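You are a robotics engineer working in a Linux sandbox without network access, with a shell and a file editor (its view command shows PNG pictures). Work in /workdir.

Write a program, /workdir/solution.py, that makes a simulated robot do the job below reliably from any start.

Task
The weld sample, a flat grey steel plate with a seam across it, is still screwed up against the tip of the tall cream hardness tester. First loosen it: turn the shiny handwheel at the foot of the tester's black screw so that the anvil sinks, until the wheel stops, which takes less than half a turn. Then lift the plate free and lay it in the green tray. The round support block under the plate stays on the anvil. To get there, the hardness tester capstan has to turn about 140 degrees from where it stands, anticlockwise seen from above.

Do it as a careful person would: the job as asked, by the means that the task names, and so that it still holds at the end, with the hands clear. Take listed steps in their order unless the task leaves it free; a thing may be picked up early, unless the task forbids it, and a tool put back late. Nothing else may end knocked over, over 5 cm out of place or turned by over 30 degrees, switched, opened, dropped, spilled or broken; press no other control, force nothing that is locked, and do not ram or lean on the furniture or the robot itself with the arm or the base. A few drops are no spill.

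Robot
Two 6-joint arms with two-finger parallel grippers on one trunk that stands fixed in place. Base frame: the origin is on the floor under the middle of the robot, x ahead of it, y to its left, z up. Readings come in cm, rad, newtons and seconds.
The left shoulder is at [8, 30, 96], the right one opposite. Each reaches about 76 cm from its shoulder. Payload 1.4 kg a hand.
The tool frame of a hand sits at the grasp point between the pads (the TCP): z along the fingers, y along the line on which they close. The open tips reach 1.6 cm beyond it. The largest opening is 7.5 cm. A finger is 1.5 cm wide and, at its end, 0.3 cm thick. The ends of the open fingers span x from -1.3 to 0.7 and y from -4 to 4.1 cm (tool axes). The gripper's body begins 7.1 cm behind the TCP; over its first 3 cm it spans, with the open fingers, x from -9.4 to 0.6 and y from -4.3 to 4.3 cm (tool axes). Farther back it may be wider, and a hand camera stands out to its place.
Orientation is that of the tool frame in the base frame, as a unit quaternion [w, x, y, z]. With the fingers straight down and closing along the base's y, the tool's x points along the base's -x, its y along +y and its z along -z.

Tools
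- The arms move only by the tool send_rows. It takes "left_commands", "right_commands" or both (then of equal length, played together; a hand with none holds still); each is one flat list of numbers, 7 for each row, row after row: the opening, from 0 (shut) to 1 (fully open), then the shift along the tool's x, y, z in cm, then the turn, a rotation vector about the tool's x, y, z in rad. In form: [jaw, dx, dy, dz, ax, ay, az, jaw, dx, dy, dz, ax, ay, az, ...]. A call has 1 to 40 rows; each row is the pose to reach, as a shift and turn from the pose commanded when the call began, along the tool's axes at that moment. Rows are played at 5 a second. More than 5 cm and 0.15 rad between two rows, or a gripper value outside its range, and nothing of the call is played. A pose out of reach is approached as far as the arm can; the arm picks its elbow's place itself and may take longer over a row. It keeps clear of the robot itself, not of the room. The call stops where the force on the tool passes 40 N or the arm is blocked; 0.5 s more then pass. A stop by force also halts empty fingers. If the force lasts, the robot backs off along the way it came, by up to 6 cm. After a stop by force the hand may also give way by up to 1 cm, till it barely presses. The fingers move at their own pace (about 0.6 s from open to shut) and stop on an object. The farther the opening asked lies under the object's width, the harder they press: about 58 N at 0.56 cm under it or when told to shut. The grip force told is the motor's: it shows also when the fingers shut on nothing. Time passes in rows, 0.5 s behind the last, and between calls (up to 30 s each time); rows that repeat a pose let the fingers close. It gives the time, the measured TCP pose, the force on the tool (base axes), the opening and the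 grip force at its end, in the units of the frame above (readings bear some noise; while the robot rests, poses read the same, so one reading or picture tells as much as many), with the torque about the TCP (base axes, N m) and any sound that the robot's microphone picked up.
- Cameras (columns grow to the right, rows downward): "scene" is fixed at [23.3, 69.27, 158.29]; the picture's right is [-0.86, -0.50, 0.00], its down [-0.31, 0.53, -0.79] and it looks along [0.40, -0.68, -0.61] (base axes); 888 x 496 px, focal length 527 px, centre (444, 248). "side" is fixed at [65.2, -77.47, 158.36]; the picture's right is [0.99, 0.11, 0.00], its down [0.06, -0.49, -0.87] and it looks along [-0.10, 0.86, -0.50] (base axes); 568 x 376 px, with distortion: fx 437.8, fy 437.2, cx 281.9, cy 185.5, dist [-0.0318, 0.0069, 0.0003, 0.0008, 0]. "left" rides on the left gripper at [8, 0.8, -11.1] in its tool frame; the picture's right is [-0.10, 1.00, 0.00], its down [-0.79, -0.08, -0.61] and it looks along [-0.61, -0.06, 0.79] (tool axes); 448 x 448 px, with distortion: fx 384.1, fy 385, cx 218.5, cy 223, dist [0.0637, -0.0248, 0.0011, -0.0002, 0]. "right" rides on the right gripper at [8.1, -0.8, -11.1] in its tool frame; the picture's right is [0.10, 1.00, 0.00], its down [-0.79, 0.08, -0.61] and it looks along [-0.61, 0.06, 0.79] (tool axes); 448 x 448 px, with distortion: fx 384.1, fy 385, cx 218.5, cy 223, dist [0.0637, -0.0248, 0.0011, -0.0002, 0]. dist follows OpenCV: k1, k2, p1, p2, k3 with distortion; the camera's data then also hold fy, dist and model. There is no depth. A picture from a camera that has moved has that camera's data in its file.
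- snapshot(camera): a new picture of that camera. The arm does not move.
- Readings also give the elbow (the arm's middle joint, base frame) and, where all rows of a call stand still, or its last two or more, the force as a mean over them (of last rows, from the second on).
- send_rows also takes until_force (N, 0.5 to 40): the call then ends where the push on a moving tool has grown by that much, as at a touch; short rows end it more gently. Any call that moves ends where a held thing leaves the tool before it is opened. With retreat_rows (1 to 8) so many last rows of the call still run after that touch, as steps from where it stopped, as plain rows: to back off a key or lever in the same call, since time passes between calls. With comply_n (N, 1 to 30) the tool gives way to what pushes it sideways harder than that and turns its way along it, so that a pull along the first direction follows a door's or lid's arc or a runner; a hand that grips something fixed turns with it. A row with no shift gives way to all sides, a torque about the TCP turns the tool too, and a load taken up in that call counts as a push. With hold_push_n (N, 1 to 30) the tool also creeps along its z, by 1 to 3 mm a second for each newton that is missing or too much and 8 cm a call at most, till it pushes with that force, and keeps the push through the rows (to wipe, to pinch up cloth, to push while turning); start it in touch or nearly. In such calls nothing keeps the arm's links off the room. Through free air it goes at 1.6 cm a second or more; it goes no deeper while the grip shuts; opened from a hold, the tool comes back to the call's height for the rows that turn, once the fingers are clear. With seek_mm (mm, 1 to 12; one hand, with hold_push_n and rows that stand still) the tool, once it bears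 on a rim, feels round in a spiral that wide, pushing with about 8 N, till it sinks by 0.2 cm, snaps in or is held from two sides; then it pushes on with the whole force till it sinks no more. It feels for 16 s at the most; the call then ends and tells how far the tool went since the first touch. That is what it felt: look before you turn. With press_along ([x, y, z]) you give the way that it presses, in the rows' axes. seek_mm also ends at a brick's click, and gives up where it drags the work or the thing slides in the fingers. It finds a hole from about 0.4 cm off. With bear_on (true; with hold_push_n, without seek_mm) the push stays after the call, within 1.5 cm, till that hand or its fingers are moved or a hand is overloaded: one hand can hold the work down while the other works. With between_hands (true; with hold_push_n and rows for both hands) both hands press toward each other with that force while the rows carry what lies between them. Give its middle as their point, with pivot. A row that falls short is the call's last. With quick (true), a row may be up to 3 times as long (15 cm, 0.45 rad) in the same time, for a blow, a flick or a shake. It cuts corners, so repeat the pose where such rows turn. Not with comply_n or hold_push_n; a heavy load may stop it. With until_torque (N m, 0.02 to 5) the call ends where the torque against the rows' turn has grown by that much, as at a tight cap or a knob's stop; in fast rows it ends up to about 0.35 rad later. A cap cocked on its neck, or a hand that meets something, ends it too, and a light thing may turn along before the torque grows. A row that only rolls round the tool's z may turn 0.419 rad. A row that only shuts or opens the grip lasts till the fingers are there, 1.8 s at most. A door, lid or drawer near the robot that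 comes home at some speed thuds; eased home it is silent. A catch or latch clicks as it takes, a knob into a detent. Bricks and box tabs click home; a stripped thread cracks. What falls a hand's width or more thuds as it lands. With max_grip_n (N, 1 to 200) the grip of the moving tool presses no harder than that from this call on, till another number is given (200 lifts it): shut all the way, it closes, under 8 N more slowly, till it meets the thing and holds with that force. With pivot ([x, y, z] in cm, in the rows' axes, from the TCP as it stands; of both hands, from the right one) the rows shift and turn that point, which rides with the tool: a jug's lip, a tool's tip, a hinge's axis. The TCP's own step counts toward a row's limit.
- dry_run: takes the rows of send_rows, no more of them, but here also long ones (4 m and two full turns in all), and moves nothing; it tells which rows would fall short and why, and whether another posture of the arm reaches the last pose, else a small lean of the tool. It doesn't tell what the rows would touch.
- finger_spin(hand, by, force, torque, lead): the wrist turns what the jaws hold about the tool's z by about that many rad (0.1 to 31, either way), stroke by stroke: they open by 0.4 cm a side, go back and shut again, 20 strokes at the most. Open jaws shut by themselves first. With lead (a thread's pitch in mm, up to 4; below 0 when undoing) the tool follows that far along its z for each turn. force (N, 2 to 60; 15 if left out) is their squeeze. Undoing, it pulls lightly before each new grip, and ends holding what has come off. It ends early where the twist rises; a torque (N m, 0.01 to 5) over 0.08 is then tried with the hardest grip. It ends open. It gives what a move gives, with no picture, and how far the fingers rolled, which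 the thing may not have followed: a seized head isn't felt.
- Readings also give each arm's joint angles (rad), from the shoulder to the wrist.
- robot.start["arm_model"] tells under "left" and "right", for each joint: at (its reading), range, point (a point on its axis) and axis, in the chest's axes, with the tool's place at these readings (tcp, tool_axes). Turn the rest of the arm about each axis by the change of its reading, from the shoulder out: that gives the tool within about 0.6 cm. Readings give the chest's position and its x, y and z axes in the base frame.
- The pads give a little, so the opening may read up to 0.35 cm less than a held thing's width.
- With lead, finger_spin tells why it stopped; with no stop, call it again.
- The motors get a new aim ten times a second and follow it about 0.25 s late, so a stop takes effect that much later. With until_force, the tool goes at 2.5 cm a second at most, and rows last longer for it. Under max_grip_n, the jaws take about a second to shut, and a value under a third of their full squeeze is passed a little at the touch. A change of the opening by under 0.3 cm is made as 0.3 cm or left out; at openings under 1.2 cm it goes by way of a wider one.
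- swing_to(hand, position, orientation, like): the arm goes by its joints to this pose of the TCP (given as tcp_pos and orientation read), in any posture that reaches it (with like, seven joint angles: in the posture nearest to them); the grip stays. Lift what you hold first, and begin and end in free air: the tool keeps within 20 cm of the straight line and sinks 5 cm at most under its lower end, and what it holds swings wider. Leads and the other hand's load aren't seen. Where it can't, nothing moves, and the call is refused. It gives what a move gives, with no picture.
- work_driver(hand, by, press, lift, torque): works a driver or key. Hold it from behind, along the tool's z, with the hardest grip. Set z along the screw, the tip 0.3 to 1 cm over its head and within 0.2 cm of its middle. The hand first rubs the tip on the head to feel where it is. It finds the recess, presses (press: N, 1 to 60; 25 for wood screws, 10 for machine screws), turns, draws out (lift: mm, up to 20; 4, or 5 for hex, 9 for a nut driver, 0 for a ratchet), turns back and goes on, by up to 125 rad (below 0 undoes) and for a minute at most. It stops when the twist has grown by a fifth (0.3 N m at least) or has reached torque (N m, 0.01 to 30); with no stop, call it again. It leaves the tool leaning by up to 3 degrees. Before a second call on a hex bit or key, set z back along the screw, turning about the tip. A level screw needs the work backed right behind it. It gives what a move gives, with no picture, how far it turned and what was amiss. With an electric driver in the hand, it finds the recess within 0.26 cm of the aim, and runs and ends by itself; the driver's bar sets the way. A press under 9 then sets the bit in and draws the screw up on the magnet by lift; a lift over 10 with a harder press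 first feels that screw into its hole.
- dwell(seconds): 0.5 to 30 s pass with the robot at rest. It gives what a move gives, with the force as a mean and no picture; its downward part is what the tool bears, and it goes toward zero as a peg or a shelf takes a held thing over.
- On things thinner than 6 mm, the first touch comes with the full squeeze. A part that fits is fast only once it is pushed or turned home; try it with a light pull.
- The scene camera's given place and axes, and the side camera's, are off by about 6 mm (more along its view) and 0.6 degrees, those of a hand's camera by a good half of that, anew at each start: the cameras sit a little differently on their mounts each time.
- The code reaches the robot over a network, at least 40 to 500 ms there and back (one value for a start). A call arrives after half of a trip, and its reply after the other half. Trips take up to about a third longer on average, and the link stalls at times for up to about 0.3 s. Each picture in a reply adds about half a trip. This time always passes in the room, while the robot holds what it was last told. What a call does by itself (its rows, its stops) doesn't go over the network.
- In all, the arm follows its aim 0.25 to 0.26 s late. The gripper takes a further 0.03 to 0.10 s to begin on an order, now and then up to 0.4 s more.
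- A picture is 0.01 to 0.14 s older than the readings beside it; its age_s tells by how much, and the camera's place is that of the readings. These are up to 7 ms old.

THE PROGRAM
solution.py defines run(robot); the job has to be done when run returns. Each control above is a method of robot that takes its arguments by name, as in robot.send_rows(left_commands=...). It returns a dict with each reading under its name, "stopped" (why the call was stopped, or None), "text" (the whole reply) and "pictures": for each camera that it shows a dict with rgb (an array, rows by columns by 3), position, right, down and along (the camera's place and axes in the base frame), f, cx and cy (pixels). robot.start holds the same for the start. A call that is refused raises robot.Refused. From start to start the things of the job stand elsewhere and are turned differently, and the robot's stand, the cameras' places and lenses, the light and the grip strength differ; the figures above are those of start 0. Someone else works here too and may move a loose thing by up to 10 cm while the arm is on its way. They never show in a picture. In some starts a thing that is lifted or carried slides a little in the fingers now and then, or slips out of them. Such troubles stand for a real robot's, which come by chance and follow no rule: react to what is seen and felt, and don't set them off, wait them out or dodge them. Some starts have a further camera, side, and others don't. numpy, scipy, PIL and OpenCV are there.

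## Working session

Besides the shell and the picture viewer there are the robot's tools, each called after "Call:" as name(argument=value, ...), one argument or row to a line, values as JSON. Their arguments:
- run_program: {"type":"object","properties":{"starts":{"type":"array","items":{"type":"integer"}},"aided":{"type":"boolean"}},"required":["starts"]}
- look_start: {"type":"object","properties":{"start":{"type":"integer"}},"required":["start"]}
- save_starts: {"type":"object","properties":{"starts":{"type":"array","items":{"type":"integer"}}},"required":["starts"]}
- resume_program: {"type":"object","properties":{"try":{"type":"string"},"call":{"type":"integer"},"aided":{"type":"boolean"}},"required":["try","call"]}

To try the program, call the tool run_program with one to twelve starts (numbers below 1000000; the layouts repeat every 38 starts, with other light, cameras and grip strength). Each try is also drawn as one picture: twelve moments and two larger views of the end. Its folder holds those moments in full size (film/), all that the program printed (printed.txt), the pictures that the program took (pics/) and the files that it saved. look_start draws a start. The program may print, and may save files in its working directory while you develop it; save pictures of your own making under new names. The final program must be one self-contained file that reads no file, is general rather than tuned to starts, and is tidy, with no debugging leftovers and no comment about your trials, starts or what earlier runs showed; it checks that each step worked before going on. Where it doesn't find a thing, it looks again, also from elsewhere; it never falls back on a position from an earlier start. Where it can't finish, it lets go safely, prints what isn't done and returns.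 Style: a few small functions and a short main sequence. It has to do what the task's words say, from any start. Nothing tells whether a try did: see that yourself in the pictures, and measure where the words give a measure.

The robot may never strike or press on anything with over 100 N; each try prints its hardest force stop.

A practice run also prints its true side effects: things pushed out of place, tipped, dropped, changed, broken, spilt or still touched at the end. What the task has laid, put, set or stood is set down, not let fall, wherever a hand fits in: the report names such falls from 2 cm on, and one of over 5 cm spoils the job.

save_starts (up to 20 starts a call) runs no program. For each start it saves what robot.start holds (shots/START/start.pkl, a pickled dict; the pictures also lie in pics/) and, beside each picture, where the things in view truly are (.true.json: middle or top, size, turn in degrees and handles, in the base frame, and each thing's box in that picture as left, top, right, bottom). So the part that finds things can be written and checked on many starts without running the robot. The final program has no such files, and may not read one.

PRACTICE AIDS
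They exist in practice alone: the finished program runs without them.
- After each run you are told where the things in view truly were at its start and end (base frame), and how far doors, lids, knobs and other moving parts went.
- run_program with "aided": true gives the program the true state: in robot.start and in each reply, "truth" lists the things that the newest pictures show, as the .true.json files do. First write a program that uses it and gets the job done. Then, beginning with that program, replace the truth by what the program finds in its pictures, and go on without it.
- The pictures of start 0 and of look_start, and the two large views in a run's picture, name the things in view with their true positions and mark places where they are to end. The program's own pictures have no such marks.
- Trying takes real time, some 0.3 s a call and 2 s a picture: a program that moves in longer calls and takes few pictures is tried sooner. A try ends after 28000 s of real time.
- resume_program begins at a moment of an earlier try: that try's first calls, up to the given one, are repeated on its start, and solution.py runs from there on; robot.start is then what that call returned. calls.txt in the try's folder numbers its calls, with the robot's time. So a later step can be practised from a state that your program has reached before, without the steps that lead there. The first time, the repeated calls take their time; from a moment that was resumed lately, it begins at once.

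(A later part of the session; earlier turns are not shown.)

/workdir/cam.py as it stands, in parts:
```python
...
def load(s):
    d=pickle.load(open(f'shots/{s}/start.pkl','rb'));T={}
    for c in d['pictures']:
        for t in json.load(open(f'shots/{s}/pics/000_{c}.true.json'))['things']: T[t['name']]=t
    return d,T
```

View /workdir/v/ends2.png

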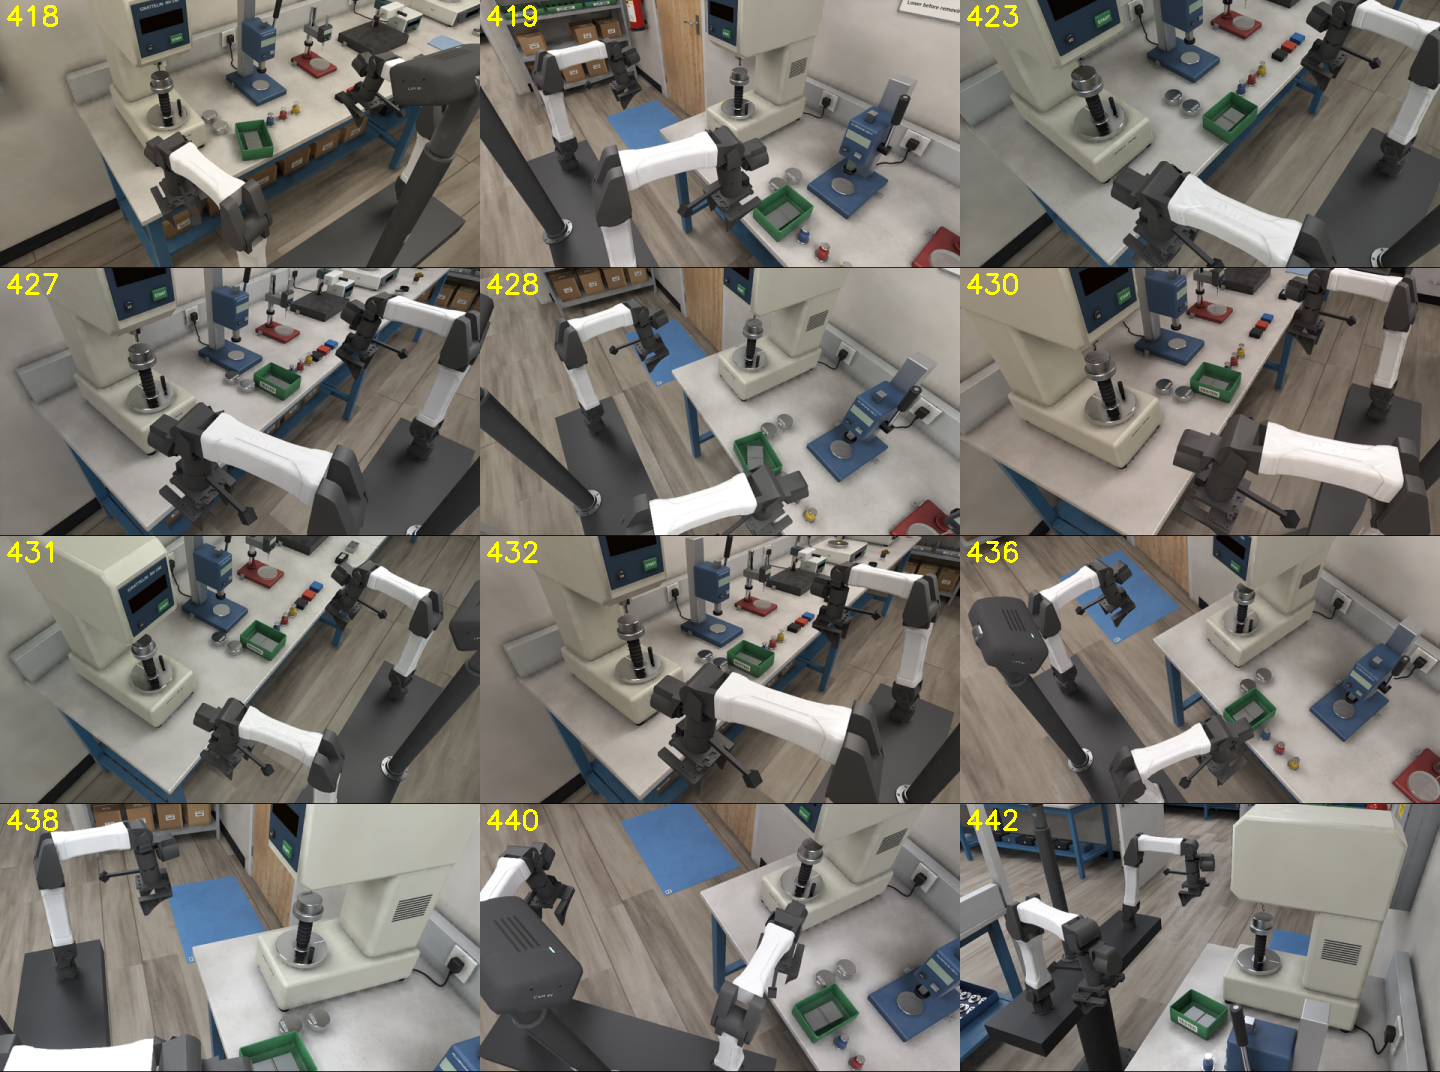

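View /workdir/runs/049_start428/film.png

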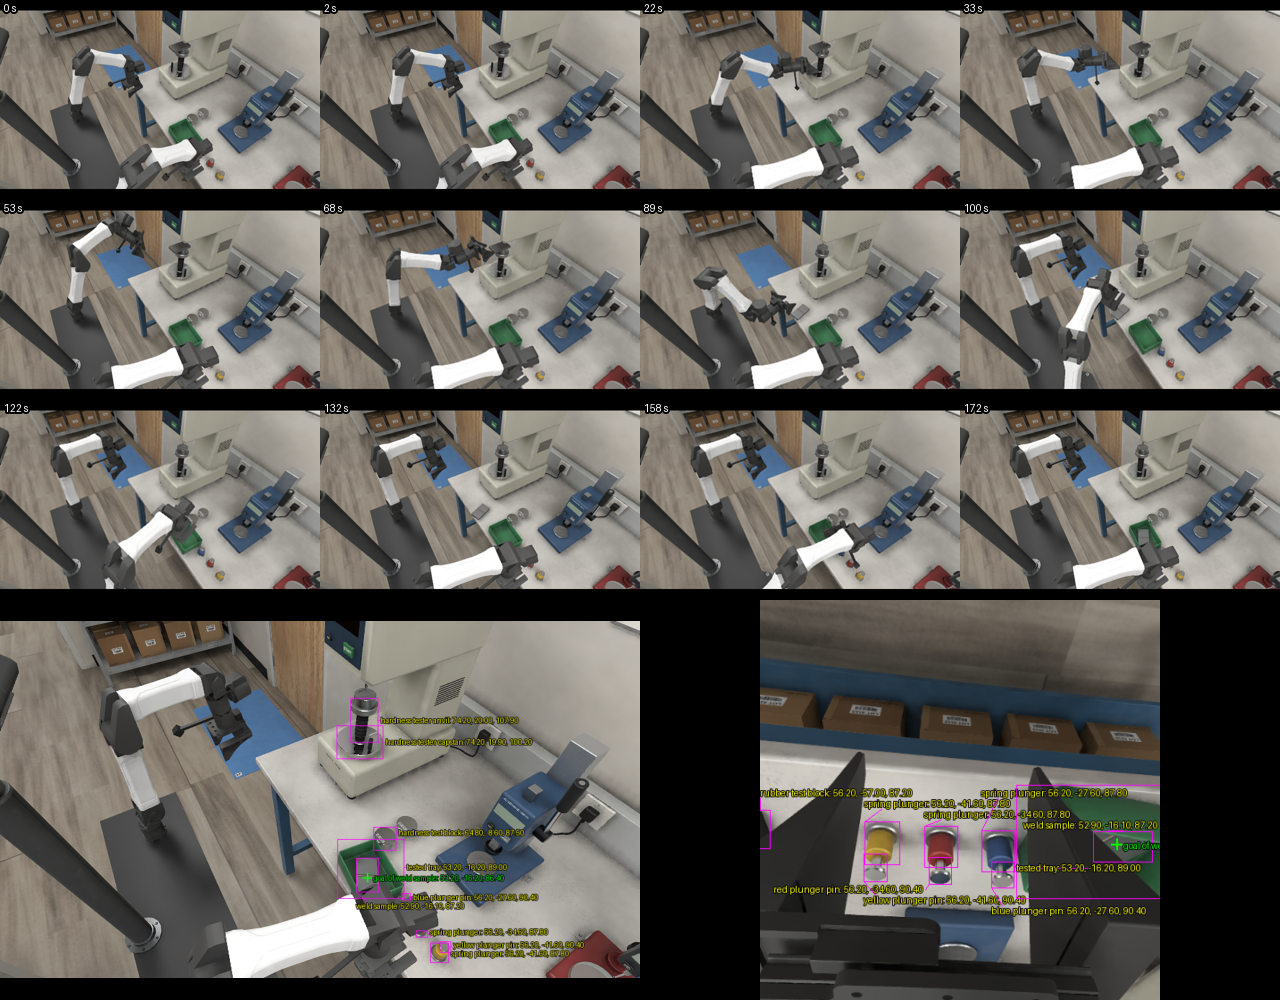

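```bash
cd /workdir && tail -16 runs/049_start428/calls.txt; ls runs/049_start428/film; ls runs/049_start428/pics/*.png | tail -5; python - <<'E'
import cv2,numpy as np,glob,json
d='runs/049_start428'
p=sorted(glob.glob(d+'/pics/*_right.png'))[-2:]
for f in p: print(f,{k:v for k,v in json.load(open(f[:-3]+'json')).items() if k in('position','along')})
f=cv2.imread(sorted(glob.glob(d+'/film/*.png'))[-2])[180:380,280:520]
cv2.imwrite('v/s428.png',np.hstack([cv2.imread(x) for x in p]+[cv2.resize(f,(538,448),interpolation=cv2.INTER_CUBIC)]))
E
```

```text
90 145.9 s send_rows
91 146.6 s send_rows
92 147.5 s send_rows
93 149.9 s send_rows
94 151.4 s send_rows
95 158.3 s send_rows
96 158.4 s snapshot
97 160.8 s send_rows
98 162.7 s send_rows
99 163.8 s send_rows
100 164.6 s send_rows
101 165.6 s send_rows
102 168.8 s send_rows
103 168.9 s snapshot
104 169.8 s send_rows
105 172.3 s send_rows
00_0s.png
01_2s.png
02_22s.png
03_33s.png
04_53s.png
05_68s.png
06_89s.png
07_100s.png
08_122s.png
09_132s.png
10_158s.png
11_172s.png
runs/049_start428/pics/099_scene.png
runs/049_start428/pics/103_right.png
runs/049_start428/pics/106_right.png
runs/049_start428/pics/116_right.png
runs/049_start428/pics/124_right.png
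runs/049_start428/pics/116_right.png {'position': [51.87, -37.09, 101.35], 'along': [0.0151, 0.9908, -0.1342]}
runs/049_start428/pics/124_right.png {'position': [34.16, -21.87, 108.36], 'along': [0.8094, 0.3199, -0.4924]}
```

View /workdir/v/s428.png

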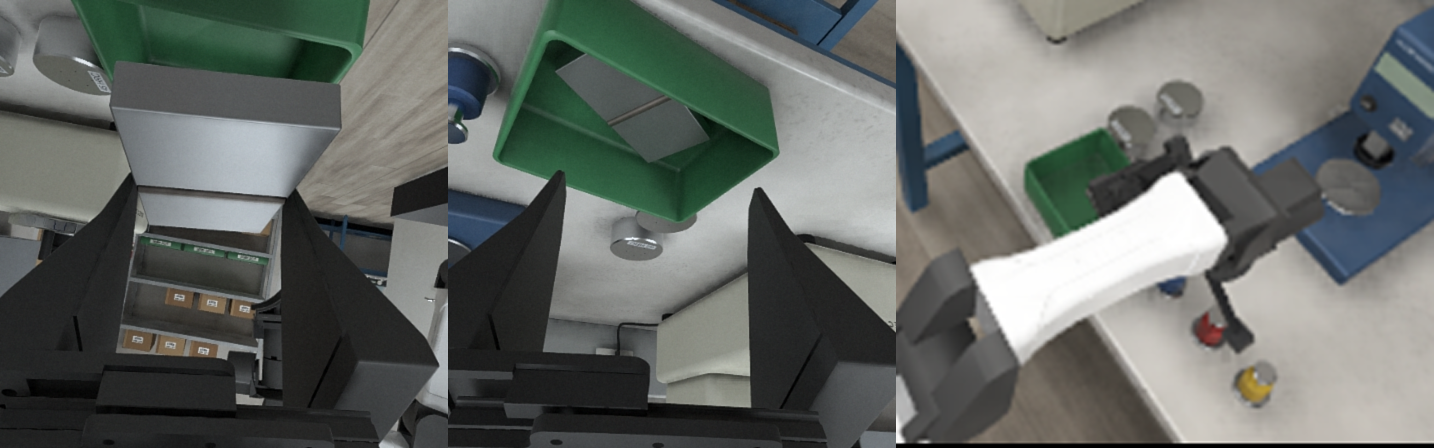

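```bash
cd /workdir && cmp solution.py final_v3.py && cmp solution.py runs/049_start436/solution.py && echo "solution.py is the tested file"; grep -nE "open\(|pickle|imwrite|imread|truth|print\(|start [0-9]|trial|debug|TODO" solution.py; grep -nE "^(import|from) " solution.py
```

```text
solution.py is the tested file
31:def best(trials, enough=np.inf):
34:    for trial in trials:
35:        tried.append(trial)
36:        if trial[1] > enough:
38:    return max(tried, key=lambda trial: trial[1])
328:    maps, eye, trials = view.edge_maps(reach), view.T[:3, 3], []
337:            trials.append((score, turned_about(eye, rotation(np.cross(a, b) / norm(a) / norm(b))) @ T, guess))
338:    trials = [(guesses[0], guesses[0])] + [trial[1:] for trial in sorted(trials, key=lambda trial: -trial[0])[:4]]
339:    return best_fit(refine(view, shape, T, guess, [3, 3, 3, 0.06, 0.06, 0.08]) for T, guess in trials)
345:    view.T, maps, trials = mount, view.edge_maps(25), []
348:        trials.append(along(mount, *(12.5 * move / view.focal), depth))
349:    T, share = best_fit(refine(view, FINGERS, T, np.eye(4), [2, 2, 2, 0.007, 0.007, 0.007]) for T in trials)
521:    maps, trials = view.edge_maps(reach), []
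527:            trials.append((score, pose(view.on_level(spot + move, middle[2]) - view.on_level(spot, middle[2])) @ T))
528:    trials = [T for _, T in sorted(trials, key=lambda trial: -trial[0])[:4]] or guesses[:1]
529:    return best_fit(refine(view, shape, T, T, [3, 3, 0.1, 0.005, 0.005, 0.1]) for T in trials)
554:    light, trials = np.log(view.rgb.astype(np.float32).mean(-1) + 10), []
562:        trials.append(((yaw, depth[drop.argmax() + 2, 0]), drop.max()))
563:    return best(trials)
625:    grid, trials = np.dstack(np.meshgrid(*[np.arange(-65, 65, 0.5)] * 2, 0.8)), []
630:        trials.append((score.max(), yaw, *points.reshape(-1, 3)[score.argmax(), :2]))
631:    _, yaw, x, y = max(trials)
637:    def trial(x, y):
644:    return best((trial(x, y) for x, y in product((0, 3, -3), repeat=2)), enough=0.8)
652:    def trial(untried):
661:    return best(map(trial, patches * 2), enough=0.62)
1101:        print(f'Not done: {to_do} ({trouble})')
8:from collections import namedtuple
9:from copy import copy
10:from functools import partial
11:from itertools import chain, product
13:import cv2
14:import numpy as np
15:from numpy.linalg import inv, norm
16:from scipy.spatial.transform import Rotation
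```

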